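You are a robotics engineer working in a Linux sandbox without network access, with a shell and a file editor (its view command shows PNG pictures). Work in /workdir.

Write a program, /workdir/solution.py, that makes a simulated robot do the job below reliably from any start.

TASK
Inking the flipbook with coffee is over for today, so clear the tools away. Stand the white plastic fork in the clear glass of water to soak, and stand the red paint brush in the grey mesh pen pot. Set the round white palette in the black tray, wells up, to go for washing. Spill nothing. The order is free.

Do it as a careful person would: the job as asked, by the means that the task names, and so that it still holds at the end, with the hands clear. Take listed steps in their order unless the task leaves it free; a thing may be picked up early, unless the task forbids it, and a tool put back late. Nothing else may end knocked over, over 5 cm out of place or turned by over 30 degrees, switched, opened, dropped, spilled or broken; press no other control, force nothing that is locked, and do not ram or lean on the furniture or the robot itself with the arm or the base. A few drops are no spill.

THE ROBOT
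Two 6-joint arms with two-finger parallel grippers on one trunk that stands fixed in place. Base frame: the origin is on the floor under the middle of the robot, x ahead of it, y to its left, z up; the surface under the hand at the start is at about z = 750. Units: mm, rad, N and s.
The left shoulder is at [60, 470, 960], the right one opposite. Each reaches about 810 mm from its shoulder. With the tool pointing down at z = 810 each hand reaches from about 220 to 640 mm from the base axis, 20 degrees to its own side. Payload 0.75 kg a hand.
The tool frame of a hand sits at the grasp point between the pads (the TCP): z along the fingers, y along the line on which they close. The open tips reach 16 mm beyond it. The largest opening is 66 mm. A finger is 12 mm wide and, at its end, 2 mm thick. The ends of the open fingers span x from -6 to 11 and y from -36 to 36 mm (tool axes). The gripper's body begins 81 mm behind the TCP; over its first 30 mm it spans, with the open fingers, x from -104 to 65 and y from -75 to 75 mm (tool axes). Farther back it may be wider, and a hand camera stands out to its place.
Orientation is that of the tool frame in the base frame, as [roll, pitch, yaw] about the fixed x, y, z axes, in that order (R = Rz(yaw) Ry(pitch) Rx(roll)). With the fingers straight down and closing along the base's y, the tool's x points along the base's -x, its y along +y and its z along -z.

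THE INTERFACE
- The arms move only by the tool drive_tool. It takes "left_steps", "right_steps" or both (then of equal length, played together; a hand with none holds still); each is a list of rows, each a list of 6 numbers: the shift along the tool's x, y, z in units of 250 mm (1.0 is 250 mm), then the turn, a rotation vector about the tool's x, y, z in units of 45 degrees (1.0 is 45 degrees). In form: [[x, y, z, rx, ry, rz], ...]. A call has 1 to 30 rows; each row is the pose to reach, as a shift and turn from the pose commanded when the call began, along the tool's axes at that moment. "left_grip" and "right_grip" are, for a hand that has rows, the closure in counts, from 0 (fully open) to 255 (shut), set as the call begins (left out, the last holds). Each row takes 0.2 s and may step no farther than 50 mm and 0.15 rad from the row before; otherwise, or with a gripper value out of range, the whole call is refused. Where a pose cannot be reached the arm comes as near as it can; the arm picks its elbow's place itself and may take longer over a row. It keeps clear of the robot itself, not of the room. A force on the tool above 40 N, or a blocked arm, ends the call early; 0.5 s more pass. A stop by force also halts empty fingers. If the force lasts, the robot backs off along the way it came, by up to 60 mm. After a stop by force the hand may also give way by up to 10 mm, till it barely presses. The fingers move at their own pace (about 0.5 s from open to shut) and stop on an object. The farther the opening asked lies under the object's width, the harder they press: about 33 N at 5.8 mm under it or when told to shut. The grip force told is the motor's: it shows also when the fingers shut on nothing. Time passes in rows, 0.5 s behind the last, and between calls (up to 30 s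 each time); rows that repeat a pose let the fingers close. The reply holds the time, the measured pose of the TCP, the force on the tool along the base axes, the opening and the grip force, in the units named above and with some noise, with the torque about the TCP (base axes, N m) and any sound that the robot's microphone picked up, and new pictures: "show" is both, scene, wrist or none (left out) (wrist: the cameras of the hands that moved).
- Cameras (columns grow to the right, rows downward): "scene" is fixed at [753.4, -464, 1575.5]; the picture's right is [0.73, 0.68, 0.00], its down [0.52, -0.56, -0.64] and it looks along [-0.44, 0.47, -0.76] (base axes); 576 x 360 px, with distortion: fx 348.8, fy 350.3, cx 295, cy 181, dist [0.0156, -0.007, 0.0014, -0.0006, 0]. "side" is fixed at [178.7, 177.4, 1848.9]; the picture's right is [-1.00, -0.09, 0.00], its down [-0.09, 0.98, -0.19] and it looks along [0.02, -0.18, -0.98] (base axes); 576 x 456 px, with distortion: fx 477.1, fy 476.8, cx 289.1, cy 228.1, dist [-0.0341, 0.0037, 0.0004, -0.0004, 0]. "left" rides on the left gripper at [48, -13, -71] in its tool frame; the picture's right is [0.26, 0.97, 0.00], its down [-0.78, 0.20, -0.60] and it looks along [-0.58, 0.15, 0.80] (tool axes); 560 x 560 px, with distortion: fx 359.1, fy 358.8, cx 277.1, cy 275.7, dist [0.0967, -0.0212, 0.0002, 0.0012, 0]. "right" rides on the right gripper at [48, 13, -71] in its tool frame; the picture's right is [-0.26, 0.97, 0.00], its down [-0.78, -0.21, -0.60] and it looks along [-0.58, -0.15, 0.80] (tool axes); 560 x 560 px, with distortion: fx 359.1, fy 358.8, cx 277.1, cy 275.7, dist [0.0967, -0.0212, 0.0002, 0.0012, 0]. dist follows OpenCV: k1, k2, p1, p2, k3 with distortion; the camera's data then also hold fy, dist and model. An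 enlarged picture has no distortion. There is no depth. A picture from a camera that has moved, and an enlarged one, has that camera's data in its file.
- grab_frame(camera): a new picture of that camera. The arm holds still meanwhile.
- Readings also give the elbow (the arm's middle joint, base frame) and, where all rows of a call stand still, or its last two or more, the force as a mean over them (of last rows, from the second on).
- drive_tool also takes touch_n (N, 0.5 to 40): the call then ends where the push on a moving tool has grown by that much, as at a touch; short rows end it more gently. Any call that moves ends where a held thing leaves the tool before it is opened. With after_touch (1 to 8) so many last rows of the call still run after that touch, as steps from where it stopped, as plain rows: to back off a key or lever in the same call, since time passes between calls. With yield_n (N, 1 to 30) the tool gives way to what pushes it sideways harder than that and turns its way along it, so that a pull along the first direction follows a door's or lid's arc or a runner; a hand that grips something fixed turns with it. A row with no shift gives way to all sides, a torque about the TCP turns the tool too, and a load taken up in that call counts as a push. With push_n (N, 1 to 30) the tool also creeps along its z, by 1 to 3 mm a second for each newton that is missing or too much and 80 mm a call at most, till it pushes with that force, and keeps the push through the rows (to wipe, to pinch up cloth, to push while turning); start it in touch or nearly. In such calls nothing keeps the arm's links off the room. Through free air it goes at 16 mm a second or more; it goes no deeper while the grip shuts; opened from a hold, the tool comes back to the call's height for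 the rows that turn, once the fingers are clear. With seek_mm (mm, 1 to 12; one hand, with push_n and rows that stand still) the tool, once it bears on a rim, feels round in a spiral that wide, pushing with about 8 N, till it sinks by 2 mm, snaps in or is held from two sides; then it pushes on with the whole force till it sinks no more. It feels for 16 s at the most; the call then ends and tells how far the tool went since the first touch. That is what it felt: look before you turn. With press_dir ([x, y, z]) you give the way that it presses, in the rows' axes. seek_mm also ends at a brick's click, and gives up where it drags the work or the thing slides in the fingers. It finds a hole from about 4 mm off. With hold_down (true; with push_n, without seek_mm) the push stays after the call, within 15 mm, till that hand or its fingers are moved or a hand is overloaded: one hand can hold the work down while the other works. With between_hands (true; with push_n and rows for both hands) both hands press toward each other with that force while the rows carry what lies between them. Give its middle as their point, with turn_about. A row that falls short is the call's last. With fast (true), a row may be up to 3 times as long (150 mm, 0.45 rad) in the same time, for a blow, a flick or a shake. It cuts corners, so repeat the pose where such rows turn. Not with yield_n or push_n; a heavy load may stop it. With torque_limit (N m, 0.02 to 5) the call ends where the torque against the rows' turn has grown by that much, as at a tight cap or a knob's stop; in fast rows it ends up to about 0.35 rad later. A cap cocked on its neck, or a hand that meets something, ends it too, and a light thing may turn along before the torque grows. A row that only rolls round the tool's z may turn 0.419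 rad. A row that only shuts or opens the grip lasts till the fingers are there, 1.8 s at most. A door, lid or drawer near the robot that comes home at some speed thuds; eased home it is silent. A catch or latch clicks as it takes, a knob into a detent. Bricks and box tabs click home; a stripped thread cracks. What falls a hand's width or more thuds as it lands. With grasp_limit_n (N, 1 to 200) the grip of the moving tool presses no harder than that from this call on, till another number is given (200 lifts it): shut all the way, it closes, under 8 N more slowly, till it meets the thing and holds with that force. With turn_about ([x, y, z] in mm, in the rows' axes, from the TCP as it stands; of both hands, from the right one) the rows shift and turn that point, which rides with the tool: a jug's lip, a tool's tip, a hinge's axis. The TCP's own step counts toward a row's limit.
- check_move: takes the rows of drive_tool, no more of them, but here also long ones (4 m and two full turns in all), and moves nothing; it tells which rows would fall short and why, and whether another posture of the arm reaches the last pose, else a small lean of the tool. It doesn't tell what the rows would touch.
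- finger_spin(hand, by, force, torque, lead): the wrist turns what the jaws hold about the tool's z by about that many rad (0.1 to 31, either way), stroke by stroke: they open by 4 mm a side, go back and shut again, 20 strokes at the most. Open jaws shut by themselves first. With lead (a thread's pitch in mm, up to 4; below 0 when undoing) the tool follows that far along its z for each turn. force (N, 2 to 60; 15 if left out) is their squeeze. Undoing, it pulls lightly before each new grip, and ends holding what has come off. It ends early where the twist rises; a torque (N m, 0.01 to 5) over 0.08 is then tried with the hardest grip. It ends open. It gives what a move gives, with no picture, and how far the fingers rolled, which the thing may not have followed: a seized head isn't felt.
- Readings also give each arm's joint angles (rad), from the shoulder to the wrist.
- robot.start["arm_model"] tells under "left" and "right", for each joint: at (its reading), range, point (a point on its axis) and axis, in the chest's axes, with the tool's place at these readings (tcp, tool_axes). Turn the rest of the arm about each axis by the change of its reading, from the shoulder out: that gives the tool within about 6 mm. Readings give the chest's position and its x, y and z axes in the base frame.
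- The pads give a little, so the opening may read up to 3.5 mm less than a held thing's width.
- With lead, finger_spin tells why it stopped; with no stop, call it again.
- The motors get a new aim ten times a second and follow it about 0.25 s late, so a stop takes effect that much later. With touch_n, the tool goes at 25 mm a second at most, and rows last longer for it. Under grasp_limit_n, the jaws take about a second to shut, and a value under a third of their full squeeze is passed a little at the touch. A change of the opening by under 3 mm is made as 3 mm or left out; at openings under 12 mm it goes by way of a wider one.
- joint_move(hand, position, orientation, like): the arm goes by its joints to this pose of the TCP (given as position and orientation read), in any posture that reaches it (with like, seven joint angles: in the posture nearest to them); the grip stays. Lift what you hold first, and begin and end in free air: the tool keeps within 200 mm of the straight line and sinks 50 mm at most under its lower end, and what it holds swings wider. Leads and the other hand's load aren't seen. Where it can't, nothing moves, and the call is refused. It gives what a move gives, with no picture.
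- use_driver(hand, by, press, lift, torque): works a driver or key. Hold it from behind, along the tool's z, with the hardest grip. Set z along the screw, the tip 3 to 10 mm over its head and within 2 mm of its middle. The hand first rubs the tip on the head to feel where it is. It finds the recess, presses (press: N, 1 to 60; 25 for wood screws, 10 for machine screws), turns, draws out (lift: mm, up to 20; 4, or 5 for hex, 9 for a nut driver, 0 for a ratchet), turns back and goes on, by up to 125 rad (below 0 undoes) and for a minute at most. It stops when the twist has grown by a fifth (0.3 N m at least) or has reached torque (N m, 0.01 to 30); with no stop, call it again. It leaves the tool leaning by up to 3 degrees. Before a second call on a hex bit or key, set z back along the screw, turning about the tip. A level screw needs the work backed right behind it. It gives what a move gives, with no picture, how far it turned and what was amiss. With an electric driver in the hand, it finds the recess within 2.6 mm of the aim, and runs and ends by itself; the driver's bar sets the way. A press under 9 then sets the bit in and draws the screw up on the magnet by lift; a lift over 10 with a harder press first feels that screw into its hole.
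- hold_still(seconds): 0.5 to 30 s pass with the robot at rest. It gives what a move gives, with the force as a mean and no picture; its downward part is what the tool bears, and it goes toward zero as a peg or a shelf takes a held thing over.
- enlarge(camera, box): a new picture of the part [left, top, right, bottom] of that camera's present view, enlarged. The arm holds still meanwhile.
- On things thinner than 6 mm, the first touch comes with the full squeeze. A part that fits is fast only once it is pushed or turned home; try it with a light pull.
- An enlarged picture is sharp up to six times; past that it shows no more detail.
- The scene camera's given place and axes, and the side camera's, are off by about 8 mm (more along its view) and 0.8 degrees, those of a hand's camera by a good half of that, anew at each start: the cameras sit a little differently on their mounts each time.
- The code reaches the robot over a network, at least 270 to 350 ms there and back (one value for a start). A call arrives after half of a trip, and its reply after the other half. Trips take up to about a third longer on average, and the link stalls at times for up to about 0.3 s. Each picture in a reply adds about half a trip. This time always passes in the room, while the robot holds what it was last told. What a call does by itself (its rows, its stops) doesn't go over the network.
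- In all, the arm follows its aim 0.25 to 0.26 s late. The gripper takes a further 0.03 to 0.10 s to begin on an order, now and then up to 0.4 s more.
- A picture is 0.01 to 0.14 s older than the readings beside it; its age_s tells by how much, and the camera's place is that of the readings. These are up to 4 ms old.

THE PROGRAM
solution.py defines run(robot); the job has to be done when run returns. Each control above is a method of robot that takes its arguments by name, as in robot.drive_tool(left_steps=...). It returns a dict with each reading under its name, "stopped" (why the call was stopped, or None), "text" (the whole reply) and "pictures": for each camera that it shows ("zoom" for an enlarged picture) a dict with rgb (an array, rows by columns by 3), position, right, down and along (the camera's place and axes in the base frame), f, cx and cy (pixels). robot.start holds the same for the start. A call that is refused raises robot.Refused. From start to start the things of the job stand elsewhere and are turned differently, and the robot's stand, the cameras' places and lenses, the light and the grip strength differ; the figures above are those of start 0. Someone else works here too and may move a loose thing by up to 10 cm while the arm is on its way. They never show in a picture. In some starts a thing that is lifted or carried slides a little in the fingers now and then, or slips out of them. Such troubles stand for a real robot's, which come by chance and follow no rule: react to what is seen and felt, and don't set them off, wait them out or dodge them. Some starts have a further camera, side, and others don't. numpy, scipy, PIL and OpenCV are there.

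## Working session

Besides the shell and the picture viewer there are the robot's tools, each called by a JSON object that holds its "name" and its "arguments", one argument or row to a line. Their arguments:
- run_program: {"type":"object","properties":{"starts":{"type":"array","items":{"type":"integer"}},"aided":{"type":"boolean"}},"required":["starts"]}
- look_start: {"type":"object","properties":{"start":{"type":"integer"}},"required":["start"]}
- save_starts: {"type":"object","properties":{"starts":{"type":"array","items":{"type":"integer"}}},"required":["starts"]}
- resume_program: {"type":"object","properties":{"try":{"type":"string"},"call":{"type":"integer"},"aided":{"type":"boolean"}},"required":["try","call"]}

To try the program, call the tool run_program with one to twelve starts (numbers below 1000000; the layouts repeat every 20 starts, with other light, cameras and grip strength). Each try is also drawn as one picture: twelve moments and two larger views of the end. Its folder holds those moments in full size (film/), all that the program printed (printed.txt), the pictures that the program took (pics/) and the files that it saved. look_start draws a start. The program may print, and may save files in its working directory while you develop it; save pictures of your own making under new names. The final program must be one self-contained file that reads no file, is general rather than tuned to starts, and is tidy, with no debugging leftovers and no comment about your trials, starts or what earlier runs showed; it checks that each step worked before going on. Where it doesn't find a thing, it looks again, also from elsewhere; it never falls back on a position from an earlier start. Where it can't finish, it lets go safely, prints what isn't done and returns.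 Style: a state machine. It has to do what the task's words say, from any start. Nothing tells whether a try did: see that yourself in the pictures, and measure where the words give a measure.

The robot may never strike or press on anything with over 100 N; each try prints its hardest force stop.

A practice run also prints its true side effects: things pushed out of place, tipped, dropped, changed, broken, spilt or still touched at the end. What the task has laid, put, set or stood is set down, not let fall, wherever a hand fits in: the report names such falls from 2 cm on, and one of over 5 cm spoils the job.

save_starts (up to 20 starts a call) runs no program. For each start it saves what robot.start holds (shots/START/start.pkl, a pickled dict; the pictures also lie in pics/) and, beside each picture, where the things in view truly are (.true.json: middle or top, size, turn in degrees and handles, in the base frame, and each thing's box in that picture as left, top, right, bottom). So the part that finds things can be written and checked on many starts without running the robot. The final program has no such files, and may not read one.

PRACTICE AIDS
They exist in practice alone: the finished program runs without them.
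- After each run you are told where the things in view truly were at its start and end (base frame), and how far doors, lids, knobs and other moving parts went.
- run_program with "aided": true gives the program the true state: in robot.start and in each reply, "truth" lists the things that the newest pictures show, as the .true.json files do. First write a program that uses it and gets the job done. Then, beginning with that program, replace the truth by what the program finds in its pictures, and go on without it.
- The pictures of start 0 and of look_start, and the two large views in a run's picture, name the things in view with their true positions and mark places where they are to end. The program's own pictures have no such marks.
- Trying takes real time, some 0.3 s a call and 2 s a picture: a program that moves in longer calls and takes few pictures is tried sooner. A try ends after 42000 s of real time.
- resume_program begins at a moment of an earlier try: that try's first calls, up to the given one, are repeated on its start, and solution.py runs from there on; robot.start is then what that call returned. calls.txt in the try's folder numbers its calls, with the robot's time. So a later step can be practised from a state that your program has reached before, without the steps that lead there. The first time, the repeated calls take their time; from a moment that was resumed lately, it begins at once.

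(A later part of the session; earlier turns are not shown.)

```bash
cd /workdir && cat src/30_plan.py
```

```text
# ---------------------------------------------------------------- the desk and the plans

Stick = namedtuple("Stick", "half grips widths opening")
STICKS = {"fork": Stick(76.0, (124.0, 114.0, 134.0), (7.0, 16.0), 34.0),
          "brush": Stick(92.5, (116.0, 124.0), (4.4, 9.0), 30.0)}
HOMES = {"fork": "glass", "brush": "pot", "palette": "tray"}
POSTS = {"pot": (42.0, 99.0), "glass": (41.0, 93.0), "jug": (33.0, 81.0), "palette": (80.0, 14.0)}
AREA = np.array([[200.0, -470.0], [740.0, 500.0]])
CUP_FLOOR = TABLE + 7.0
TRAY_FLOOR = TABLE + 4.0
TRAY_INSIDE = np.array([165.0, 120.0])
COMPASS = np.radians(np.arange(0.0, 360.0, 10.0))


class Desk:
    """Where the things are. A stick's yaw points to the end that goes down into its cup."""

    def __init__(self):
        self.places, self.yaws, self.standing = {}, {}, {}

    def solids(self):
        """Everything as upright blocks around a line on the table: (name, one end, other end, radius, top)."""
        yield "platform", (-223, -900), (-223, 900), 400.0, TABLE + 84
        yield "wall", (1190, -900), (1190, 900), 400.0, 3000.0
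        for name, place in self.places.items():
            along, across = heading(self.yaws[name]), heading(self.yaws[name] + np.pi / 2)
            if name in POSTS:
                yield name, place, place + 0.1 * along, POSTS[name][0], TABLE + POSTS[name][1]
            if name == "jug":
                yield name, place, place + 46 * along, 16.0, TABLE + 72
            if name in STICKS:
                yield name, place - STICKS[name].half * along, place + STICKS[name].half * along, 7.0, TABLE + 10
            if name == "tray":
                corners = place + (np.array([[1, 1], [1, -1], [-1, -1], [-1, 1]]) * (TRAY_INSIDE + 4)) @ [along, across]
                for start, end in zip(corners, np.roll(corners, 1, axis=0)):
                    yield name, start, end, 4.0, TABLE + 66
        for name, (foot, top) in self.standing.items():
            points = np.linspace(foot, top, 6)[3:] + self.places[HOMES[name]]
            for start, end in zip(points, points[1:]):
                yield name, start, end, 16.0, end[2] + 6

    def outside_tray(self, points):
        """How far points lie outside the tray's inner walls, as seen from above."""
        if "tray" not in self.places:
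            return np.full(points.shape[:-1], np.inf)
        return (np.abs((points - self.places["tray"]) @ about(2, self.yaws["tray"]))[..., :2] - TRAY_INSIDE).max(-1)

    def clearance(self, points, ignore=(), most=70.0):
        """How far a set of points (or each of many sets) keeps from the solids."""
        spots, heights = (points[..., 0] + 1j * points[..., 1]).astype(np.complex64), points[..., 2].astype(np.float32)
        lowest = heights.reshape(-1, heights.shape[-1]).min(0, initial=np.inf)
        clear = np.full(heights.shape[:-1], most)
        for name, start, end, radius, top in self.solids():
            low = lowest < top + most
            if name not in ignore and low.any():
                start, line = complex(*start[:2]), complex(*end[:2]) - complex(*start[:2])
                along = (spots[..., low] - start) * (1 / line)
                out = np.abs(along - np.clip(along.real, 0, 1)) * abs(line) - radius
                over = heights[..., low] - float(top)
                clear = np.minimum(clear, np.where(np.minimum(out, over) > 0, np.hypot(out, over), np.maximum(out, over)).min(-1))
        return clear


def cost_of(desk, arm, places, axes, points, ignore=(), margin=0.0, near=None):
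    """What speaks against each pose: little room in the joints or around the points, and the way from `near`."""
    q, room = arm.solve(places, axes)
    cost, able = np.full(room.shape, np.inf), room > 0
    if able.any():
        clear = desk.clearance(arm.body(q[able], points), ignore) - margin
        cost[able] = np.where(clear > 1, np.exp((10 - np.maximum(clear, 0)) / 8), np.inf)
    way = 0.0 if near is None else 0.15 * np.linalg.norm(q - near, axis=-1)
    return cost + np.exp(-np.maximum(room, 0) / 0.1) + way


def cheapest(cost):
    return np.unravel_index(cost.argmin(), cost.shape)


class Hold:
    """A way to have a thing between the fingers; `points` outline the thing in the tool frame."""

    def __init__(self, name, pitch, opening, widths, points, fault):
        self.name, self.pitch, self.opening, self.widths, self.points, self.fault = name, pitch, opening, widths, points, fault

    def at_thing(self, desk, twist):
        return self.on_table(desk.places[self.name], desk.yaws[self.name], twist)

    def pick(self, desk, arm):
        """The cost of the best way to take the thing, and the hand's twist against the thing for it."""
        places, axes = self.at_thing(desk, self.TWISTS)
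        cost = cost_of(desk, arm, places, axes, arm.hand(self.opening), [self.name]) + self.TWIST_COSTS + self.fault
        cost[arm.solve(places + 35 * UP, axes)[1] < -0.08] = np.inf
        return cost.min(), self.TWISTS[cost.argmin()]

    def costs(self, desk, arm, middles, near=None):
        """The cost of having the thing in hand on the table, for each place of its middle and each yaw."""
        places, axes = self.on_table(middles[:, None], COMPASS)
        cost = cost_of(desk, arm, places, axes, arm.hand(self.opening, self.points), [self.name], 3.0, near)
        return np.where(arm.solve(places + 35 * UP, axes)[1] < -0.08, np.inf, cost)


class StickHold(Hold):
    """A stick between the pads, with a length ahead of the camera: of its lower end, or of its upper if reversed."""

    LEAN = np.radians(25.0)
    TWISTS = np.radians([0.0, -8.0, 8.0, -15.0, 15.0])
    TWIST_COSTS = 6 * np.abs(TWISTS)
    LIFT = 0.0

    def __init__(self, name, pitch, length, reverse=0.0):
        stick = STICKS[name]
        self.length, self.reverse = length, reverse
        self.way = np.array([-np.cos(pitch), 0.0, np.sin(pitch)])
        self.pad = np.array([6.0, 0.0, (tip_depth(pitch) - 3.5 - 6 * np.sin(pitch)) / np.cos(pitch)])
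        self.tip = self.pad + length * self.way
        fault = (np.degrees(pitch) - 14) ** 2 / 700 + min(abs(length - stick.grips[0]) / 25, 0.6)
        widths = stick.widths if length in stick.grips and not reverse else (2.0, 24.0)
        super().__init__(name, pitch, stick.opening, widths, np.linspace(self.tip, self.tip - 2 * stick.half * self.way, 13), fault)

    def on_table(self, place, yaw, twist=0.0):
        """The hand's pose with the stick lying at this place and yaw, and the fingertips on the table."""
        axes = hand_axes(yaw + self.reverse + twist, self.pitch)
        pad = place + (STICKS[self.name].half - self.length) * heading(yaw + self.reverse)
        return (pad - axes @ self.pad) * [1, 1, 0] + (TABLE + tip_depth(self.pitch)) * UP, axes

    def in_cup(self, cup, yaw):
        """The hand's pose with the stick leaning through the middle of the cup, its tip just over the floor."""
        axes = hand_axes(yaw, self.pitch + self.LEAN - np.pi / 2)
        tip = cup * [1, 1, 0] + 38 * np.tan(self.LEAN) * heading(yaw) + (CUP_FLOOR + 6) * UP
        return tip - axes @ self.tip, axes

    @staticmethod
    def way_out(axes):
        """The move that takes the open fingers off a stick in its cup."""
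        return 12 * UP - 45 * axes[..., 2]

    def at_rest(self, yaw):
        """Foot and top of the stick, from the middle of its cup's base, once it has sunk against the rim."""
        foot = 30 * heading(yaw) + (CUP_FLOOR - TABLE) * UP
        return foot, foot + 2 * STICKS[self.name].half * unit(88 * UP - 66 * heading(yaw))

    def drop(self, desk, arm, near=None):
        """The cost of the best way to stand the stick in its cup, and the hand's pose for it."""
        cup = HOMES[self.name]
        places, axes = self.in_cup(desk.places[cup], COMPASS)
        cost = cost_of(desk, arm, places, axes, arm.hand(self.opening), [self.name], 3.0, near)
        for shift in (60 * UP, 125 * UP, self.way_out(axes)):
            cost += cost_of(desk, arm, places + shift, axes, arm.hand(self.opening), [self.name]) / 3
        tops = desk.places[cup] + np.array([self.at_rest(yaw)[1] for yaw in COMPASS])
        for other in {"glass", "pot"} & set(desk.places) - {cup}:
            cost += np.exp((60 - np.linalg.norm((tops - desk.places[other])[:, :2], axis=1)) / 35)
        cost += np.exp(-np.maximum(desk.outside_tray(tops), -20) / 35) / 2
        return cost.min(), (places[cost.argmin()], axes[cost.argmin()])


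class PaletteHold(Hold):
    """The palette's ring of wells between the fingers, with its middle to one side of the tool."""

    RING = 59.0
    TWISTS = COMPASS
    TWIST_COSTS = 0.0
    LIFT = 3.0

    def __init__(self, pitch, side, cant=0.0):
        self.frame = about(0, cant) @ hand_axes(0.0, pitch)
        self.middle = np.array([12 * np.sin(pitch) - 5 * np.cos(pitch), self.RING * side + 10 * np.sin(cant),
                                -tip_depth(pitch) - 33 * abs(np.sin(cant))])
        flat = np.vstack([80 * heading(COMPASS), 40 * heading(COMPASS[::3])]) + self.middle + 3 * UP
        fault = (np.degrees(pitch) / 40) ** 2 + 12 * abs(cant)
        super().__init__("palette", pitch, WIDE_OPEN, (35.0, 47.0), flat @ self.frame, fault)

    def on_table(self, place, yaw, twist=0.0):
        """The hand's pose with the palette's middle at this place, and the fingertips on the table."""
        spin = about(2, yaw + twist)
        return place - spin @ self.middle, spin @ self.frame

    def drop(self, desk, arm, near=None):
        """The cost of the best way to set the palette in the tray, and the hand's pose for it."""
        offsets = np.array([(along, across, 0.0) for along in (-50, -25, 0, 25, 50) for across in (-14, 0, 14)])
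        middles = desk.places["tray"] + offsets @ about(2, desk.yaws["tray"]).T
        cost = self.costs(desk, arm, middles, near)
        places, axes = self.on_table(middles[:, None], COMPASS)
        cost[arm.solve(places + 110 * UP, axes)[1] < -0.12] = np.inf
        spot, yaw = cheapest(cost)
        return cost.min(), (places[spot, yaw] + (TRAY_FLOOR - TABLE) * UP, axes[yaw])


Plan = namedtuple("Plan", "cost arm hold twist relay")
NO_PLAN = Plan(25.0, None, None, None, False)


def holds(name, relay=False):
    """The holds from which a thing can be put in its place; for a relay, all by which it can be lifted."""
    if name == "palette":
        return [PaletteHold(pitch, side, cant) for cant in np.radians([0, -6, 6]) for pitch in np.radians([22, -20, 30, 37, 12, 0, -12, -28])
                for side in (-1, 1)]
    if relay:
        return [StickHold(name, pitch, length, reverse) for pitch in np.radians([-36, -24, -12, 0, 12, 24, 36])
                for length in (115.0, 90.0, 65.0, 45.0) for reverse in (0.0, np.pi)]
    return [StickHold(name, pitch, length) for pitch in np.radians([-20, -12, -4, 4, 12, 20, 28, 36])
            for length in STICKS[name].grips]


def picks(desk, arms, name, relay=False):
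    """All ways to take a thing, the cheapest first, each with its joint angles."""
    ways = []
    for arm in arms:
        for hold in holds(name, relay):
            cost, twist = hold.pick(desk, arm)
            if np.isfinite(cost):
                ways.append((Plan(cost, arm, hold, twist, relay), arm.solve(*hold.at_thing(desk, twist))[0]))
    return sorted(ways, key=lambda way: way[0].cost)


def onward_costs(desk, arms, name, origin):
    """Free spots on the table, and the cost of bringing a thing there from an origin and on to its place."""
    spots = np.array([(x, y, TABLE) for x in np.arange(270.0, 640.0, 28.0) for y in np.arange(-330.0, 220.0, 28.0)])
    need = 85.0 if name == "palette" else 45.0
    spots = spots[(desk.clearance(spots[:, None], [name], need) >= need) & (desk.outside_tray(spots) > 0)]
    onward = np.full((len(spots), len(COMPASS)), NO_PLAN.cost)
    usual = holds(name)[:16] if name == "palette" else [StickHold(name, np.radians(16), STICKS[name].grips[0])]
    for arm in arms:
        for hold in usual:
            drop = hold.drop(desk, arm)[0] + hold.fault
            if drop < 6.0:
                onward = np.minimum(onward, hold.costs(desk, arm, spots) + drop)
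    if name == "palette":
        onward = onward.min(1, keepdims=True)
    return spots, onward + np.linalg.norm(spots - origin, axis=1)[:, None] / 300


def set_aside(desk, arm, hold, spots, onward, near):
    """The cost of the best way to lay a held thing on the table again, and the hand's pose for it."""
    cost = hold.costs(desk, arm, spots, near) + onward
    if not cost.size:
        return np.inf, None
    spot, yaw = cheapest(cost)
    return cost.min(), hold.on_table(spots[spot], COMPASS[yaw])


def plan_job(desk, arms, name):
    """The best plan for a thing: straight to its place, or else by way of a spot where it is easier to take."""
    best = NO_PLAN
    for plan, q in picks(desk, arms, name):
        if plan.cost < best.cost:
            best = min(best, plan._replace(cost=plan.cost + plan.hold.drop(desk, plan.arm, q)[0]), key=lambda p: p.cost)
    if best.cost > 5.0:
        spots, onward = onward_costs(desk, arms, name, desk.places[name])
        for plan, q in picks(desk, arms, name, relay=True)[:8]:
            cost = plan.cost + 1.5 + set_aside(desk, plan.arm, plan.hold, spots, onward, q)[0]
            best = min(best, plan._replace(cost=cost), key=lambda p: p.cost)
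    return best


def route(desk, arm, place, axes, level=False):
    """Three paths of joint angles to a pose: up, across and down, no higher than needed.

    With `level`, the hand turns only about the vertical.
    """
    def upright(start, axes, height):
        places = np.linspace(start, np.append(start[:2], max(start[2], height)), 6)
        return arm.solve(np.vstack([start, arm.within_reach(places[1:], axes)]), axes)[0]

    for height in np.arange(min(arm.place[2], place[2]), 1100.0, 20.0).tolist() + [1100.0]:
        up, down = upright(arm.place, arm.axes, height), upright(place, axes, height)[::-1]
        across = np.linspace(up[-1], down[0], 40)
        if level:
            places, frames = arm.pose(across)
            spins = frames @ axes.T
            frames = about(2, np.arctan2(spins[:, 1, 0] - spins[:, 0, 1], spins[:, 0, 0] + spins[:, 1, 1])) @ axes
            places[:, 2] = np.linspace(places[0, 2], places[-1, 2], len(places))
            across = arm.solve(arm.within_reach(places, frames), frames)[0]
        body = arm.body(across, arm.outline)
        if min(desk.clearance(body).min(), body[..., 2].min() - TABLE) > 24.0:
            break
    return up, across, down


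def viewpoint(desk, arm, target, sight, distance, near, avoid=()):
    """The cost of the best pose with the target on a line of sight (origin and way in the tool frame), and that pose."""
    yaw, pitch, roll = np.meshgrid(COMPASS[::2], np.radians(np.arange(-60, 41, 12)), np.radians([-30, -15, 0, 15, 30]))
    axes = hand_axes(yaw.ravel(), pitch.ravel(), roll.ravel())
    axes = axes[(axes @ sight[1])[:, 2] < -0.55]
    rays = axes @ sight[1]
    cameras = target - distance * rays
    places = cameras - axes @ sight[0]
    cost = cost_of(desk, arm, places, axes, arm.outline, (), 25.0, near) + 6 * (1 + rays[:, 2])
    for camera in avoid:
        cost += 3 * np.exp(-np.linalg.norm(cameras - camera, axis=1) / 90)
    cost[places[:, 2] > 1100.0] = np.inf
    return cost.min(), (places[cost.argmin()], axes[cost.argmin()])
```

```bash
cd /workdir && cat src/40_eyes.py dev/wrap.py
```

```text
# ---------------------------------------------------------------- finding the things

class Eyes:
    """Takes the pictures and keeps the desk up to date. `sure` names what a hand's camera has seen from near by."""

    def __init__(self, robot, arms, desk):
        self.robot, self.arms, self.desk = robot, arms, desk
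        self.errors = {camera: {} for camera in ("scene", "side") if camera in robot.start["pictures"]}
        self.reports = {camera: {} for camera in self.errors}
        self.sure, self.lost, self.latest = set(), set(), set()
        self.mounts = {arm: View.of(robot.start["pictures"][arm.side]).moved(-arm.place).moved(spin=turn_vector(arm.axes.T))
                       for arm in arms}

    def in_hand(self, arm):
        """A new view from a hand, in its tool frame."""
        view, mount = View.of(self.robot.grab_frame(camera=arm.side)["pictures"][arm.side]), self.mounts[arm]
        return View(view.rgb, view.seen, view.lens, mount.position, mount.axes)

    def set_mount(self, arm):
        """Correct the place of a hand's camera by the fingers in its picture. Returns whether they were clear enough."""
        shift, match = fit_mount(self.in_hand(arm), arm.width)
        if match > 0.5:
            self.mounts[arm] = self.mounts[arm].moved(shift)
        return match > 0.5

    def window(self, arm):
        """The hand's camera in the tool frame, with the fingers and their load masked."""
        view = self.mounts[arm].moved()
        for finger in hand_parts(arm.side, arm.width)[:2]:
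            view.hide(finger, 2.0)
        for points in arm.load:
            view.hide(points, 12.0)
        return view

    def sight(self, arm):
        """The line of sight short of the fingertips, in the tool frame, with the most free view around it."""
        view = self.window(arm)
        room = cv2.distanceTransform(np.pad(view.seen, 1), cv2.DIST_L2, 5)[:int(0.36 * len(view.seen))]
        row, column = np.unravel_index(room.argmax(), room.shape)
        return view.position, unit(view.axes @ np.linalg.solve(view.lens, [column, row, 1.0]))

    def wrist(self, arm):
        view = self.in_hand(arm).moved(arm.place, turn_vector(arm.axes))
        view.seen &= self.window(arm).seen
        return view

    def fixed(self, low=AREA[0], high=AREA[1]):
        """Enlarged views of a part of the table from the cameras in the room, with the arms masked."""
        corners = np.array([(x, y, z) for x in (low[0], high[0]) for y in (low[1], high[1]) for z in (TABLE, TABLE + 100)])
        views = {}
        for camera in self.errors:
            whole = View.of(self.robot.start["pictures"][camera])
            size = np.array(whole.seen.shape[::-1])
            pixels = np.clip(whole.pixels(corners), 0, size)
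            first, span = pixels.min(0), np.ptp(pixels, axis=0)
            if span.min() < 20:
                continue
            counts = np.ceil(span / size * 1.05 / (whole.lens[0, 0] / np.linalg.norm(corners.mean(0) - whole.position)) * 0.8)
            counts = np.clip(counts, 1, 2).astype(int)
            tile = span * np.where(counts > 1, 0.56, 1.0)
            starts = [first + (span - tile) * step for step in np.ndindex(*counts)]
            views[camera] = View.joined([self.enlarged(camera, start, start + tile) for start in starts])
            for arm in self.arms:
                elbow, wrist = arm.kin.links(arm.q)[:2]
                views[camera].hide(np.array([arm.kin.shoulder, elbow]), 65.0)
                views[camera].hide(np.array([elbow, wrist]), 55.0)
                for part in hand_parts(arm.side, arm.width) + arm.load:
                    views[camera].hide(carried(part, arm.place, arm.axes), 15.0)
        return views

    def enlarged(self, camera, first, last):
        return self.robot.enlarge(camera=camera, box=[int(edge) for edge in (*first, *last)])["pictures"]["zoom"]

    def error(self, camera, name):
        """By how much a camera in the room misplaces a thing."""
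        known = self.errors.get(camera)
        return known.get(name, np.mean(list(known.values()), axis=0)) if known else np.zeros(3)

    def prepared(self, camera, view, name):
        """A view set right for one thing, with the solid things in its way masked."""
        view = view.moved(-self.error(camera, name))
        for other in ("pot", "jug") + ("palette",) * (name in POSTS):
            if other != name and other in self.desk.places:
                radius, height = POSTS[other]
                base = self.desk.places[other] + radius * heading(COMPASS)
                view.hide(np.vstack([base, base + height * UP]), 0.0)
        return view

    def crowded(self, name, spot):
        """Whether a thing at this spot would stand inside another."""
        return name in POSTS and any(
            np.linalg.norm(self.desk.places[other][:2] - spot) < POSTS[name][0] + POSTS[other][0] - 30
            for other in set(POSTS) & set(self.desk.places) - {name})

    @staticmethod
    def judge(name, views, spot, reach):
        """How much the views speak for a thing being near a spot, and the best match in each."""
        shape, sights = SHAPES[name], {}
        for camera, view in views.items():
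            rises = (0.0, -7.0, 7.0) if camera in SIDES and name in POSTS else (0.0,)
            if sight := shape.fit(view, spot, reach, rises):
                sights[camera] = sight
        worth = sum(max(shape.worth(sight), -0.1) * (2 if camera in SIDES else 1) for camera, sight in sights.items())
        return worth if any(map(shape.clear, sights.values())) else min(worth, 0.0), sights

    def find(self, name, views):
        """The matches for a thing in the views: where it was, or else where it may have got to."""
        shape, old = SHAPES[name], self.desk.places.get(name)
        needed, area = 0.0, AREA
        if old is not None:
            worth, sights = self.judge(name, views, old[:2], 80.0 if name == "brush" else 35.0)
            if worth > 0:
                return sights
            if any(sight.share > 0.75 and self.near(camera, views[camera], old) for camera, sight in sights.items()):
                self.sure.discard(name)
                self.lost.add(name)
            if name not in self.lost:
                needed, area = 0.25, np.clip(old[:2] + [[-130], [130]], *AREA + [[-30], [30]])
        spots = [np.array([sight.x, sight.y]) for view in views.values() for sight in shape.search(view, *area)
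                 if sight.match > 0.85 * shape.least * max(sight.share, 0.7)]
        reach = 20.0 if all(self.errors.values()) else 40.0
        verdicts = [self.judge(name, views, spot, reach) for spot in spots if not self.crowded(name, spot)]
        worth, sights = max(verdicts, key=lambda verdict: verdict[0], default=(0.0, {}))
        return sights if worth > needed else {}

    def locate(self, name, views):
        """Bring a thing's place up to date. Returns whether a hand's camera saw it well."""
        views = {camera: self.prepared(camera, view, name) for camera, view in views.items()}
        sights = {camera: sight for camera, sight in self.find(name, views).items() if SHAPES[name].clear(sight)}
        places = {camera: np.array([sight.x, sight.y, TABLE]) for camera, sight in sights.items()}
        for camera in set(places) & set(self.reports):
            self.reports[camera][name] = places[camera] + self.error(camera, name)
        near = [camera for camera, sight in sights.items()
                if self.near(camera, views[camera], places[camera]) and (name not in STICKS or sight.share > 0.9)]
        old = self.desk.places.get(name)
        rough = [camera for camera in sights if camera not in SIDES or old is None or name in self.lost]
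        if not near and (not rough or old is not None and any(np.linalg.norm(place - old) < 20.0 for place in places.values())):
            return False
        best = max(near or rough, key=sights.get)
        self.desk.places[name], self.desk.yaws[name] = places[best], sights[best].yaw
        self.sure.discard(name)
        if near:
            self.sure.add(name)
            self.lost.discard(name)
            for camera, reports in self.reports.items():
                if np.linalg.norm(reports.get(name, np.inf) - places[best]) < 38.0:
                    self.errors[camera][name] = reports[name] - places[best]
        return bool(near)

    @staticmethod
    def near(camera, view, place):
        """Whether a view is a hand's, and close and steep enough to place a thing within about a centimetre."""
        return camera in SIDES and np.sum((view.position - place) ** 2) / (view.position[2] - TABLE) < 620.0

    def update(self, views, skip=()):
        """Locate all that should be on the table. Returns what a hand's camera saw well."""
        self.latest = {name for name in SHAPES if name not in skip and name not in self.desk.standing and self.locate(name, views)}
        return self.latest

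    def pinpoint(self, name, view):
        """Place a thing from just above it; what was seen together with it moves along. Returns whether it is there."""
        shape, old = SHAPES[name], self.desk.places[name]
        sight = shape.fit(view, old[:2], 22.0, np.arange(-9.0, 10.0, 3.0), self.desk.yaws[name] if name in STICKS else None)
        if not sight or not shape.clear(sight, 0.22):
            return False
        shift = np.array([sight.x, sight.y, TABLE]) - old
        for other in self.latest & set(self.desk.places) | {name}:
            self.desk.places[other] = self.desk.places[other] + shift
        self.desk.yaws[name] = sight.yaw
        return True

    def standing(self, name, view):
        """Foot and top of a stick that this view shows leaning in its cup, from the middle of the cup's base; or None."""
        cue, contrast, flank, first, last = STREAKS[name]
        cup = self.desk.places[HOMES[name]]
        lean, bend, low, high = (grid.ravel() for grid in np.meshgrid(
            np.radians(np.arange(0, 360, 4)), np.radians(np.arange(-60, 61, 10)), (20.0, 27.0, 34.0), (29.0, 35.0, 41.0)))
        feet = (CUP_FLOOR - TABLE) * UP - low[:, None] * heading(lean + bend)
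        ways = unit(POSTS[HOMES[name]][1] * UP + high[:, None] * heading(lean) - feet)
        points = cup + np.linspace(feet + first * ways, feet + last * ways, 16)
        across = flank * unit(np.cross(ways, points - view.position))
        layer = cue(cv2.GaussianBlur(view.rgb, (0, 0), 1.0))
        above = view.sample(layer, points) - np.fmax(view.sample(layer, points + across), view.sample(layer, points - across))
        scores = np.clip(np.nan_to_num(above) / contrast, 0, 1).mean(0)
        best = scores.argmax()
        return (feet[best], feet[best] + 2 * STICKS[name].half * ways[best]) if scores[best] > 0.62 else None


# ================================================================ DEV WRAPPER
import pickle, time, traceback, functools, sys, builtins
np.set_printoptions(precision=1, suppress=True, linewidth=200)
_NAMES = {'stained plastic fork': 'fork', 'rinsing glass': 'glass', 'paint palette': 'palette', 'card tray': 'tray', 'paint brush': 'brush', 'pen pot': 'pot', 'small coffee jug': 'jug'}
_D = dict(truth={}, t=0.0, n=0, events=[], last=None, job=None)
_LOG = open('log.txt', 'w')
def _say(*a):
    print('%6.1f #%d' % (_D['t'], _D['n']), *a, file=_LOG, flush=True)
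def print(*a, **k):
    builtins.print(*a, **k)
    if 'file' not in k: _say('!!', *a)
def _truth(reply):
    for t in reply.get('truth') or []:
        n = _NAMES.get(t['name'])
        if n and 'centre' in t:
            o = _D['truth'].get(n); j = _D['job']
            held = j and j.plan and j.plan.arm and j.plan.arm.load and j.plan.hold.name == n
            if o and not held and np.linalg.norm(np.subtract(o['centre'], t['centre'])) > 6:
                _say('   TRUTH', n, o['centre'], '@%.0f' % o['t'], '->', t['centre'], 'yaw', t['yaw'], 'tilt', t['tilt'])
            _D['truth'][n] = dict(t, t=_D['t'])
class _Robot:
    def __init__(s, robot): s._r = robot; s.start = robot.start; s.Refused = robot.Refused; _truth(robot.start)
    def __getattr__(s, k):
        def call(**kw):
            r = getattr(s._r, k)(**kw); _D['n'] += 1; _D['t'] = r.get('time', _D['t']); _D['last'] = r; _truth(r)
            _D['pics'] = _D.get('pics', 0) + len(r.get('pictures') or ())
            if k == 'drive_tool':
                side = 'left' if 'left_steps' in kw else 'right'; _D['F'] = np.array(r[side + '_ft_force'])
                if r['stopped'] or r.get('sound'): _say('   STOP', r['stopped'], r.get('sound'), r[side + '_position'], _D['F'], 'w', r[side + '_width'])
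            return r
        return call
def _err(name, desk):
    t = _D['truth'].get(name)
    if not t or name not in desk.places: return name + '?'
    e = desk.places[name][:2] - t['centre'][:2]
    y = '/%.0f' % ((np.degrees(desk.yaws[name]) - t['yaw'] - 180 * (name == 'fork') + 180) % 360 - 180) if name in STICKS else ''
    return '%s(%.0f,%.0f%s)' % (name[:3], e[0], e[1], y)
def _pack(v):
    return (np.clip(v.rgb, 0, 255).astype(np.uint8), v.seen.copy(), v.lens, v.position, v.axes)
def _event(kind, **k):
    j = _D['job']
    _D['events'].append(dict(kind=kind, t=_D['t'], n=_D['n'], truth=dict(_D['truth']), places=dict(j.desk.places), yaws=dict(j.desk.yaws), **k))
def _wrap(cls, name):
    def deco(f):
        old = getattr(cls, name)
        setattr(cls, name, functools.wraps(old)(lambda *a, **k: f(old, *a, **k)))
    return deco
for _n in [n for n in vars(Job) if n in 'survey calibrate choose search approach grasp carry_stick stand carry_palette lay_aside set_down check review recover finish'.split()]:
    @_wrap(Job, _n)
    def _(old, j):
        n = old.__name__; p = j.plan; x = ''
        if n == 'search': x = j.unsure()[0]
        if n in ('approach', 'grasp'): x = '%s %s cost %.1f pitch %.0f twist %.0f relay %s L%s' % (p.hold.name, p.arm.side, p.cost, np.degrees(p.hold.pitch), np.degrees(p.twist), p.relay, getattr(p.hold, 'length', ''))
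        if n in ('stand', 'set_down', 'carry_stick', 'carry_palette', 'lay_aside'): x = 'w %.1f' % p.arm.width; _inhand(j, n)
        if n != 'choose': _say(n.upper(), x)
        return old(j)
def _inhand(j, tag):
    a, h = j.plan.arm, j.plan.hold
    if not _D['aided']: return
    v = j.eyes.in_hand(a); t = _D['truth'].get(h.name)
    _event('inhand', tag=tag, name=h.name, side=a.side, view=_pack(v), points=h.points, skew=a.skew, q=a.q, place=a.place, axes=a.axes, pitch=h.pitch, length=getattr(h, 'length', 0), width=a.width)
    P = carried(h.points, a.place, a.axes); d = unit(P[0] - P[-1])
    _say('   inhand', tag, h.name, 'true-model', (t['centre'] - P.mean(0)), 'tilt', t['tilt'], 'model %.0f' % np.degrees(np.arcsin(abs(d[2]))) if h.name in STICKS else '', 'yaw', t['yaw'], 'age %.0f' % (_D['t'] - t['t']))
@_wrap(Eyes, 'update')
def _(old, e, views, skip=()):
    _event('update', arms={a.side: (a.place, a.axes, a.skew, a.q, bool(a.load)) for a in e.arms}, lost=set(e.lost), views={c: _pack(v) for c, v in views.items()}, skip=list(skip), sure=set(e.sure), errors={c: dict(v) for c, v in e.errors.items()}, reports={c: dict(v) for c, v in e.reports.items()}, standing=dict(e.desk.standing))
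    before = dict(e.desk.places); t = time.process_time(); r = old(e, views, skip)
    _say('   see', '+'.join(c[:2] for c in views), ' '.join(_err(n, e.desk) + '*' * (n in r) for n in e.desk.places if before.get(n) is not e.desk.places[n]), 'unsure', ','.join(n[:3] for n in SHAPES if n not in e.sure), 'cpu %.1f' % (time.process_time() - t))
    return r
@_wrap(Eyes, 'wrist')
def _(old, e, arm):
    _D['view'] = old(e, arm); return _D['view']
@_wrap(Eyes, 'pinpoint')
def _(old, e, name, view):
    b = e.desk.places[name]; y = e.desk.yaws[name]; r = old(e, name, view)
    _event('pinpoint', name=name, view=_pack(view), before=b, yaw=y, ok=r)
    _say('   pin', r, (e.desk.places[name] - b)[:2], _err(name, e.desk)); return r
@_wrap(Eyes, 'standing')
def _(old, e, name, view):
    r = old(e, name, view); _event('standing', name=name, view=_pack(view), ok=r)
    t = _D['truth'].get(name); _say('   standing', name, None if r is None else (e.desk.places[HOMES[name]] + (r[0] + r[1]) / 2), t and (t['centre'], t['tilt'])); return r
@_wrap(Arm, 'touch_down')
def _(old, a, place, axes, *k):
    r = old(a, place, axes, *k); _say('   touch dz %.1f' % (r[2] - place[2]), 'xy', (a.place - place)[:2], 'F', _D['F']); return r
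@_wrap(Arm, 'grip')
def _(old, a, opening):
    z = a.place; old(a, opening)
    if opening == 0: _say('   shut w', a.width); _inhand(_D['job'], 'shut')
_fm = fit_mount
def fit_mount(view, opening):
    r = _fm(view, opening); _say('   mount', r[0], '%.2f' % r[1]); return r
_fit = fit_skews
def fit_skews(sights, middle):
    _event('calib', sights=[(s[0], _pack(s[1]), s[2], s[3]) for s in sights]); r = _fit(sights, middle); _say('   skews', {k: np.degrees(v) for k, v in r[0].items()}, 'misfit %.1f' % r[2], [len(s[3]) for s in sights], r[1] - _D['truth']['palette']['centre'][:2] if 'palette' in _D['truth'] else r[1]); return r
def run(robot):
    _D['aided'] = 'truth' in robot.start
    r = _Robot(robot); _D['job'] = j = Job(r)
    try: j.run()
    except Exception: print(traceback.format_exc()[-900:])
    _say('END', 'pics', _D['pics'], 'cpu %.0f' % time.process_time())
    pickle.dump(_D['events'], open('events.pkl', 'wb'))
```

```bash
cd /workdir && cat src/50_job.py; cat dev/k1.py
```

```text
# ---------------------------------------------------------------- the job

class Job:
    """The state machine. Each state is a method that returns the next one."""

    ATTEMPTS = 8
    HOVER = 32.0
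    SWEEP = np.array([(x, y, TABLE) for x in (300.0, 450.0, 600.0) for y in (-340.0, -170.0, 0.0, 170.0, 340.0)])

    def __init__(self, robot):
        self.arms = [Arm(robot, side) for side in SIDES]
        self.desk = Desk()
        self.eyes = Eyes(robot, self.arms, self.desk)
        self.done = set()
        self.attempts = dict.fromkeys(HOMES, 0)
        self.looks = {name: [] for name in SHAPES}
        self.arm = self.arms[1]
        self.plan = self.goal = self.origin = None
        self.calibrated = self.reviewed = False
        self.mishaps = 0

    def run(self):
        state = self.survey
        while state:
            try:
                state = state()
            except (Trouble, self.arm.robot.Refused) as trouble:
                print(f"In '{state.__name__}': {trouble}.")
                self.mishaps += 1
                state = self.recover if self.mishaps < 40 else None
        self.report()

    # ------------------------------------------------------------ states

    def survey(self):
        """Get the arms out of the way and look over the whole table."""
        self.park(*self.arms)
        self.eyes.update(self.eyes.fixed())
        return self.choose if self.calibrated else self.calibrate

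    def calibrate(self):
        """Learn where each hand's camera sits, and by the palette's outline how far the hand is turned from its readings."""
        for arm in self.arms:
            for yaw in (0.0, -0.4, 0.4):
                self.travel(arm, np.array([310.0, 0.9 * arm.kin.shoulder[1], 1080.0]), hand_axes(yaw, np.radians(50)))
                if self.eyes.set_mount(arm):
                    break
        for _ in range(3):
            sights = [sight for arm in self.arms[::-1] for sight in self.palette_sights(arm)]
            if not sights:
                break
            skews, middle, misfit = fit_skews(sights, self.desk.places["palette"][:2])
            if misfit < 4.0:
                for arm in self.arms:
                    arm.skew = skews[arm.side]
                self.desk.places["palette"] = np.append(middle, TABLE)
                break
        self.calibrated = True
        return self.choose

    def choose(self):
        """Make sure of where everything is, then take on the easiest of the open jobs."""
        if self.unsure():
            return self.search
        names = [name for name in self.open_jobs() if {name, HOMES[name]} <= self.eyes.sure]
        if not names:
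            return self.finish if self.reviewed else self.review
        plans = {name: plan_job(self.desk, self.arms, name) for name in names}
        name = min(plans, key=lambda name: plans[name].cost - 1.5 * (name == "palette" and plans[name].hold is not None))
        self.attempts[name] += 1
        if plans[name].hold is None:
            self.attempts[name] += 2
            self.eyes.sure -= {name, HOMES[name]}
            return self.choose
        self.plan = plans[name]
        return self.approach

    def search(self):
        """Look for a thing: where it is thought to be, then all over, then spot by spot from the hands."""
        name = self.unsure()[0]
        looks = self.looks[name]
        if len(looks) % 4 == 1:
            self.survey()
        last = self.desk.places.get(name, self.SWEEP[7])
        spots = self.SWEEP[np.linalg.norm(self.SWEEP - last, axis=1).argsort()]
        target = last if len(looks) < 2 or len(looks) % 4 == 1 else spots[(len(looks) - 2) * 3 // 4]
        view = self.look(self.arms, target, 380.0 if name == "tray" else 290.0, avoid=looks, room=False)[0]
        looks.append(view.position)
        if name in STICKS and name not in self.eyes.sure and len(looks) == 2 and self.in_place(name):
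            self.done.add(name)
        for other in self.eyes.sure | self.done:
            self.looks[other].clear()
        return self.choose

    def approach(self):
        """Look at the thing from above, then come down to just over it and line up."""
        arm, hold, name = self.plan.arm, self.plan.hold, self.plan.hold.name
        before = self.desk.places[name]
        near = arm.solve(*hold.at_thing(self.desk, self.plan.twist))[0]
        if name not in self.look([arm], before, 250.0, near)[1]:
            self.eyes.sure.discard(name)
        if self.unsure() or np.linalg.norm(self.desk.places[name] - before) > 30.0:
            return self.choose
        self.plan = plan_job(self.desk, [arm], name)
        if self.plan.hold is None:
            return self.choose
        arm.grip(self.plan.hold.opening)
        place, axes = self.plan.hold.at_thing(self.desk, self.plan.twist)
        self.travel(arm, arm.within_reach(place + 75 * UP, axes), axes)
        for _ in range(4):
            if not self.eyes.pinpoint(name, self.eyes.wrist(arm)):
                raise Trouble(f"the {name} is not under the hand")
            place, axes = self.plan.hold.at_thing(self.desk, self.plan.twist)
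            if np.linalg.norm(place + self.HOVER * UP - arm.place) < 8.0:
                break
            arm.glide(arm.within_reach(np.append(place[:2], arm.place[2]), axes), axes)
            arm.settle(place + self.HOVER * UP, axes, 10.0)
        self.goal = place, axes
        return self.grasp

    def grasp(self):
        """Feel for the table, shut the fingers and lift."""
        arm, hold = self.plan.arm, self.plan.hold
        place, axes = self.goal
        place = arm.touch_down(place, axes)
        arm.glide(place + hold.LIFT * UP, axes, free=False)
        arm.grip(0.0)
        self.check_grip()
        arm.load, self.origin = (hold.points,), self.desk.places.pop(hold.name)
        self.eyes.sure.discard(hold.name)
        arm.glide(place + self.HOVER * UP, axes, 5.0)
        self.check_grip()
        if self.plan.relay:
            return self.lay_aside
        return self.carry_palette if hold.name == "palette" else self.carry_stick

    def carry_stick(self):
        """Look at the cup with the stick in hand, and bring the stick over it."""
        arm, hold, cup = self.plan.arm, self.plan.hold, HOMES[self.plan.hold.name]
        looks = []
        while len(looks) < 4:
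            before = self.desk.places[cup]
            near = arm.solve(*hold.drop(self.desk, arm, arm.q)[1])[0]
            view, seen = self.look([arm], before, 280.0, near, looks, 50.0)
            self.check_grip()
            looks.append(view.position)
            cost, (place, axes) = hold.drop(self.desk, arm, arm.q)
            if cup in seen and np.isfinite(cost):
                self.travel(arm, place + 115 * UP, axes)
                arm.settle(place + 115 * UP, axes)
                self.check_grip()
                self.eyes.update(self.eyes.fixed(before[:2] - 160, before[:2] + 160), [hold.name])
                if cup in self.eyes.sure:
                    self.goal = place, axes
                    return self.stand
        raise Trouble(f"found no way into the {cup}")

    def stand(self):
        """Lower the stick into its cup, let go and draw back."""
        arm, hold = self.plan.arm, self.plan.hold
        place, axes = self.goal
        arm.glide(place + 20 * UP, axes, 8.0)
        arm.glide(place, axes, 4.0, free=False)
        self.check_grip()
        arm.grip(hold.opening)
        arm.load = ()
        self.desk.standing[hold.name] = hold.at_rest(np.arctan2(-axes[0, 1], axes[1, 1]))
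        arm.glide(place + hold.way_out(axes), axes, 8.0)
        return self.check

    def carry_palette(self):
        """Bring the palette over the tray, level all the way, and make sure that the tray is still there."""
        arm, hold = self.plan.arm, self.plan.hold
        for _ in range(3):
            before = self.desk.places["tray"]
            cost, (place, axes) = hold.drop(self.desk, arm, arm.q)
            if not np.isfinite(cost):
                break
            self.travel(arm, arm.within_reach(place + 95 * UP, axes), axes)
            self.eyes.update(self.eyes.fixed(before[:2] - 290, before[:2] + 290), [hold.name])
            self.check_grip()
            if np.linalg.norm(self.desk.places["tray"] - before) < 5.0:
                self.goal = place, axes
                return self.set_down
        raise Trouble("found no way into the tray")

    def lay_aside(self):
        """Carry what is in the hand to the free spot from which its job is easiest."""
        arm, hold = self.plan.arm, self.plan.hold
        cost, pose = set_aside(self.desk, arm, hold, *onward_costs(self.desk, self.arms, hold.name, self.origin), arm.q)
        if np.isfinite(cost):
            self.goal = pose
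        self.travel(arm, self.goal[0] + self.HOVER * UP, self.goal[1])
        self.check_grip()
        return self.set_down

    def set_down(self):
        """Lower what is in the hand until it rests, let go and lift the hand."""
        arm, hold = self.plan.arm, self.plan.hold
        place, axes = self.goal
        place = arm.touch_down(place + hold.LIFT * UP, axes)
        arm.glide(place, axes, free=False)
        arm.grip(hold.opening)
        self.note_release()
        arm.glide(place + self.HOVER * UP, axes, 6.0)
        return self.check if self.desk.outside_tray(self.desk.places[hold.name]) < 0 else self.choose

    def check(self):
        """See whether the thing has ended up where it belongs."""
        name = self.plan.hold.name
        if self.in_place(name):
            self.done.add(name)
            self.reviewed = len(self.done) == 1
        else:
            print(f"The {name} is not in the {HOMES[name]}.")
        return self.choose

    def review(self):
        """See whether what was put away earlier is still in its place."""
        self.reviewed = True
        self.done = {name for name in sorted(self.done) if name == self.plan.hold.name or self.in_place(name)}
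        return self.choose

    def recover(self):
        """Lay down what is still held; else open the hand and lift it clear."""
        arm = self.arm
        if arm.load and self.holding() and self.mishaps % 4:
            return self.lay_aside
        if self.plan:
            self.eyes.sure.discard(self.plan.hold.name)
            arm.grip(self.plan.hold.opening)
        if arm.load:
            self.note_release()
            self.eyes.lost.add(self.plan.hold.name)
        if arm.place[2] < TABLE + 60:
            arm.glide(arm.within_reach(arm.place + 35 * UP, arm.axes), step=8.0)
        return self.choose if self.calibrated else self.survey

    def finish(self):
        self.park(*self.arms)

    # ------------------------------------------------------------ helpers

    def open_jobs(self):
        return [name for name in HOMES if name not in self.done and self.attempts[name] < self.ATTEMPTS]

    def unsure(self):
        """What has to be looked for before the work goes on."""
        jobs = self.open_jobs()
        limits = {name: 14 if name in jobs + [HOMES[job] for job in jobs] else 2 for name in SHAPES}
        return [name for name in SHAPES if jobs and name not in self.eyes.sure | self.done and len(self.looks[name]) < limits[name]]

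    def holding(self):
        low, high = self.plan.hold.widths
        return low < self.plan.arm.width < high

    def check_grip(self):
        if not self.holding():
            raise Trouble(f"the {self.plan.hold.name} is not between the fingers")

    def note_release(self):
        """Put what has left the hand on the desk, as a guess."""
        arm, hold = self.plan.arm, self.plan.hold
        points = carried(hold.points, arm.place, arm.axes)
        self.desk.places[hold.name] = np.append(points[:, :2].mean(0), TABLE)
        if hold.name in STICKS:
            self.desk.yaws[hold.name] = np.arctan2(*(points[0] - points[-1])[1::-1]) + hold.reverse
        arm.load = ()

    def travel(self, arm, place, axes):
        self.arm = arm
        for path in route(self.desk, arm, place, axes, level=bool(arm.load) and self.plan.hold.name == "palette"):
            arm.swing(path, 0.08 if arm.load else 0.11)

    def park(self, *arms):
        for arm in arms:
            place = np.array([260.0, arm.kin.shoulder[1], 1080.0])
            if np.linalg.norm(arm.place - place) > 30.0:
                self.travel(arm, place, hand_axes(0.0))

    def aim(self, arms, target, distance, near=None, avoid=()):
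        """Bring the camera of the best suited of these arms to bear on a target, with the other arm parked."""
        for distance in distance * np.array([1.0, 1.2, 0.85, 1.5]):
            poses = {arm: viewpoint(self.desk, arm, target, self.eyes.sight(arm), distance, arm.q if near is None else near, avoid)
                     for arm in arms}
            arm = min(poses, key=lambda arm: poses[arm][0])
            if np.isfinite(poses[arm][0]):
                self.park(*(other for other in self.arms if other is not arm))
                self.travel(arm, *poses[arm][1])
                if not arm.load and arm.width < WIDE_OPEN - 5:
                    arm.grip(WIDE_OPEN)
                return arm
        return self.arm if self.arm in arms else arms[0]

    def look(self, arms, target, distance, near=None, avoid=(), height=0.0, room=True):
        """Look at a spot from a hand, and from the room too if asked. Returns the hand's view and what it saw well."""
        arm = self.aim(arms, target + height * UP, distance, near, avoid)
        views = self.eyes.fixed(target[:2] - 220, target[:2] + 220) if room else {}
        views[arm.side] = self.eyes.wrist(arm)
        return views[arm.side], self.eyes.update(views, [self.plan.hold.name] if arm.load else [])

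    def palette_sights(self, arm):
        """Two views of the palette from this hand, each with the TCP and the palette's outline."""
        sights, looks = [], []
        for spot in [None] * 3 + list(self.SWEEP[::-1]):
            if spot is None or sights:
                spot = self.desk.places.get("palette", self.SWEEP[12])
            self.aim([arm], spot, 300.0, avoid=looks)
            view = self.eyes.wrist(arm)
            looks.append(view.position)
            for sight in SHAPES["palette"].search(view, *AREA)[:1]:
                outline = palette_outline(view, np.array(sight[2:4]))
                if sight.match > 0.7 * SHAPES["palette"].least:
                    self.desk.places["palette"], self.desk.yaws["palette"] = np.array([sight.x, sight.y, TABLE]), 0.0
                    if len(outline) > 85:
                        sights.append((arm.side, view, arm.place, outline))
            if len(sights) == 2 or sights and len(looks) > 4:
                break
        return sights

    def in_place(self, name):
        """Whether a thing is seen where it belongs, looking up to three times from different sides."""
        home, looks = HOMES[name], []
        while len(looks) < 3 and home in self.desk.places:
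            target = self.desk.places[name if name == "palette" else home]
            view, seen = self.look(self.arms, target, 270.0, avoid=looks, height=50.0 * (name in STICKS), room=False)
            looks.append(view.position)
            if name == "palette" and name in seen:
                return self.desk.outside_tray(self.desk.places[name]) < -65.0
            line = self.eyes.standing(name, view) if name in STICKS else None
            if line:
                self.desk.standing[name] = line
                self.desk.places.pop(name, None)
                return True
        self.desk.standing.pop(name, None)
        self.eyes.sure.discard(name)
        self.eyes.lost.add(name)
        return False

    def report(self):
        for name in HOMES:
            print(f"The {name} is in the {HOMES[name]}." if name in self.done else f"Not done: the {name} is not in the {HOMES[name]}.")


def run(robot):
    Job(robot).run()
from evs import *
class Rb: pass
def tours(run):
    T=pickle.load(open(f'runs/{run}/tour.pkl','rb'));st=pickle.load(open('shots/%s/start.pkl'%run.split('start')[1],'rb'))
    for side in SIDES:
        t=[e for e in T if e['side']==side and e['now']-e['truth']['t']<.5]
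        if t: yield side,Kinematics(st,side),t
def joints(kin,q):
    # axis and point of each joint, and TCP pose
    q=np.asarray(q);el,wr,tcp,R=kin.links(q);A=[]
    for j in range(6):
        d=np.zeros(6);d[j]=1e-5;A.append(turn_vector(kin.pose(q+d)[1]@np.swapaxes(R,-1,-2))/1e-5)
    P=[kin.shoulder+0*el]*2+[el,wr,wr,wr]
    return np.stack(A,1),np.stack(P,1),tcp,R,wr,el
def design(kin,t):
    q=np.array([e['q'] for e in t]);A,P,tcp,R,wr,el=joints(kin,q);pt=tcp+R@t[0]['mid'];d=R@t[0]['dir']
    def rot(ax,piv): return np.concatenate([np.cross(ax,pt-piv),ax+0*pt],1)
    def tr(v): return np.concatenate([v+0*pt,0*pt],1)
    I=np.eye(3);C={}
    C['hand']=[tr(R[:,:,k]) for k in range(3)]+[rot(R[:,:,k],pt) for k in range(3)]
    C['shift']=[tr(I[k]) for k in range(3)]
    for n,piv in (('rtcp',tcp),('rwr',wr),('rsh',kin.shoulder)): C[n]=[rot(I[k],piv) for k in range(3)]
    C['off']=[rot(A[:,j],P[:,j]) for j in range(6)]
    way=np.array([e['way'] for e in t]);C['play']=[c*way[:,j:j+1] for j,c in enumerate(C['off'])]
    C['gain']=[c*(q[:,j:j+1]-q[:,j].mean()) for j,c in enumerate(C['off'])]
    com=[(wr+tcp)/2]
    C['sag']=[C['off'][j]*np.einsum('ij,ij->i',A[:,j],np.cross(com[0]-P[:,j],-UP))[:,None]/300 for j in (1,2,3,4)]
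    y=np.array([e['truth']['centre'] for e in t])-pt
    yaw=np.radians([e['truth']['yaw']+180*(e['name']=='fork') for e in t]);h=np.hypot(d[:,0],d[:,1])
    dy=(yaw-np.arctan2(d[:,1],d[:,0])+np.pi)%(2*np.pi)-np.pi
    # yaw sensitivity to a rotation w: d' = w x d
    S=np.stack([-d[:,0]*d[:,2],-d[:,1]*d[:,2],h**2],1)/h[:,None]**2
    return C,y,dy,S,h,q
def fit(D,names,show=False):
    C,y,dy,S,h,q=D;X=np.stack([c for n in names for c in C[n]],-1);ok=(h>.5)&(abs(dy)<.4)
    M=np.vstack([X[:,:3].reshape(-1,X.shape[-1]),100*np.einsum('ij,ijk->ik',S,X[:,3:])[ok]]);b=np.r_[y.ravel(),100*dy[ok]]
    sc=np.linalg.norm(M,axis=0)+1e-9;x=np.linalg.solve((M/sc).T@(M/sc)+1e-5*np.eye(len(sc)),(M/sc).T@b)/sc;r=b-M@x
    out='%-32s pos %s yaw %.1f'%('+'.join(names),r[:y.size].reshape(-1,3).std(0).round(1),np.degrees(r[y.size:].std()/100))
    if show:
        k=0
        for n in names:
            v=x[k:k+len(C[n])];k+=len(v);out+='\n      %s %s'%(n,(v if n=='shift' else np.r_[v[:3],np.degrees(v[3:])] if n=='hand' else np.degrees(v)).round(1))
    return out,r
if __name__=='__main__':
  for run in ('017_start8','017_start15'):
    for side,kin,t in tours(run):
        D=design(kin,t);print(run,side,len(t),'skew',np.degrees(t[0]['skew']).round(1))
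        for names in (['hand'],['hand','shift','rtcp'],['hand','shift','rwr'],['hand','off'],['hand','off','shift'],['hand','off','shift','rsh'],['hand','off','shift','rwr','sag'],['hand','off','shift','rwr','sag','play','gain']):
            print('  ',fit(D,names)[0])
```

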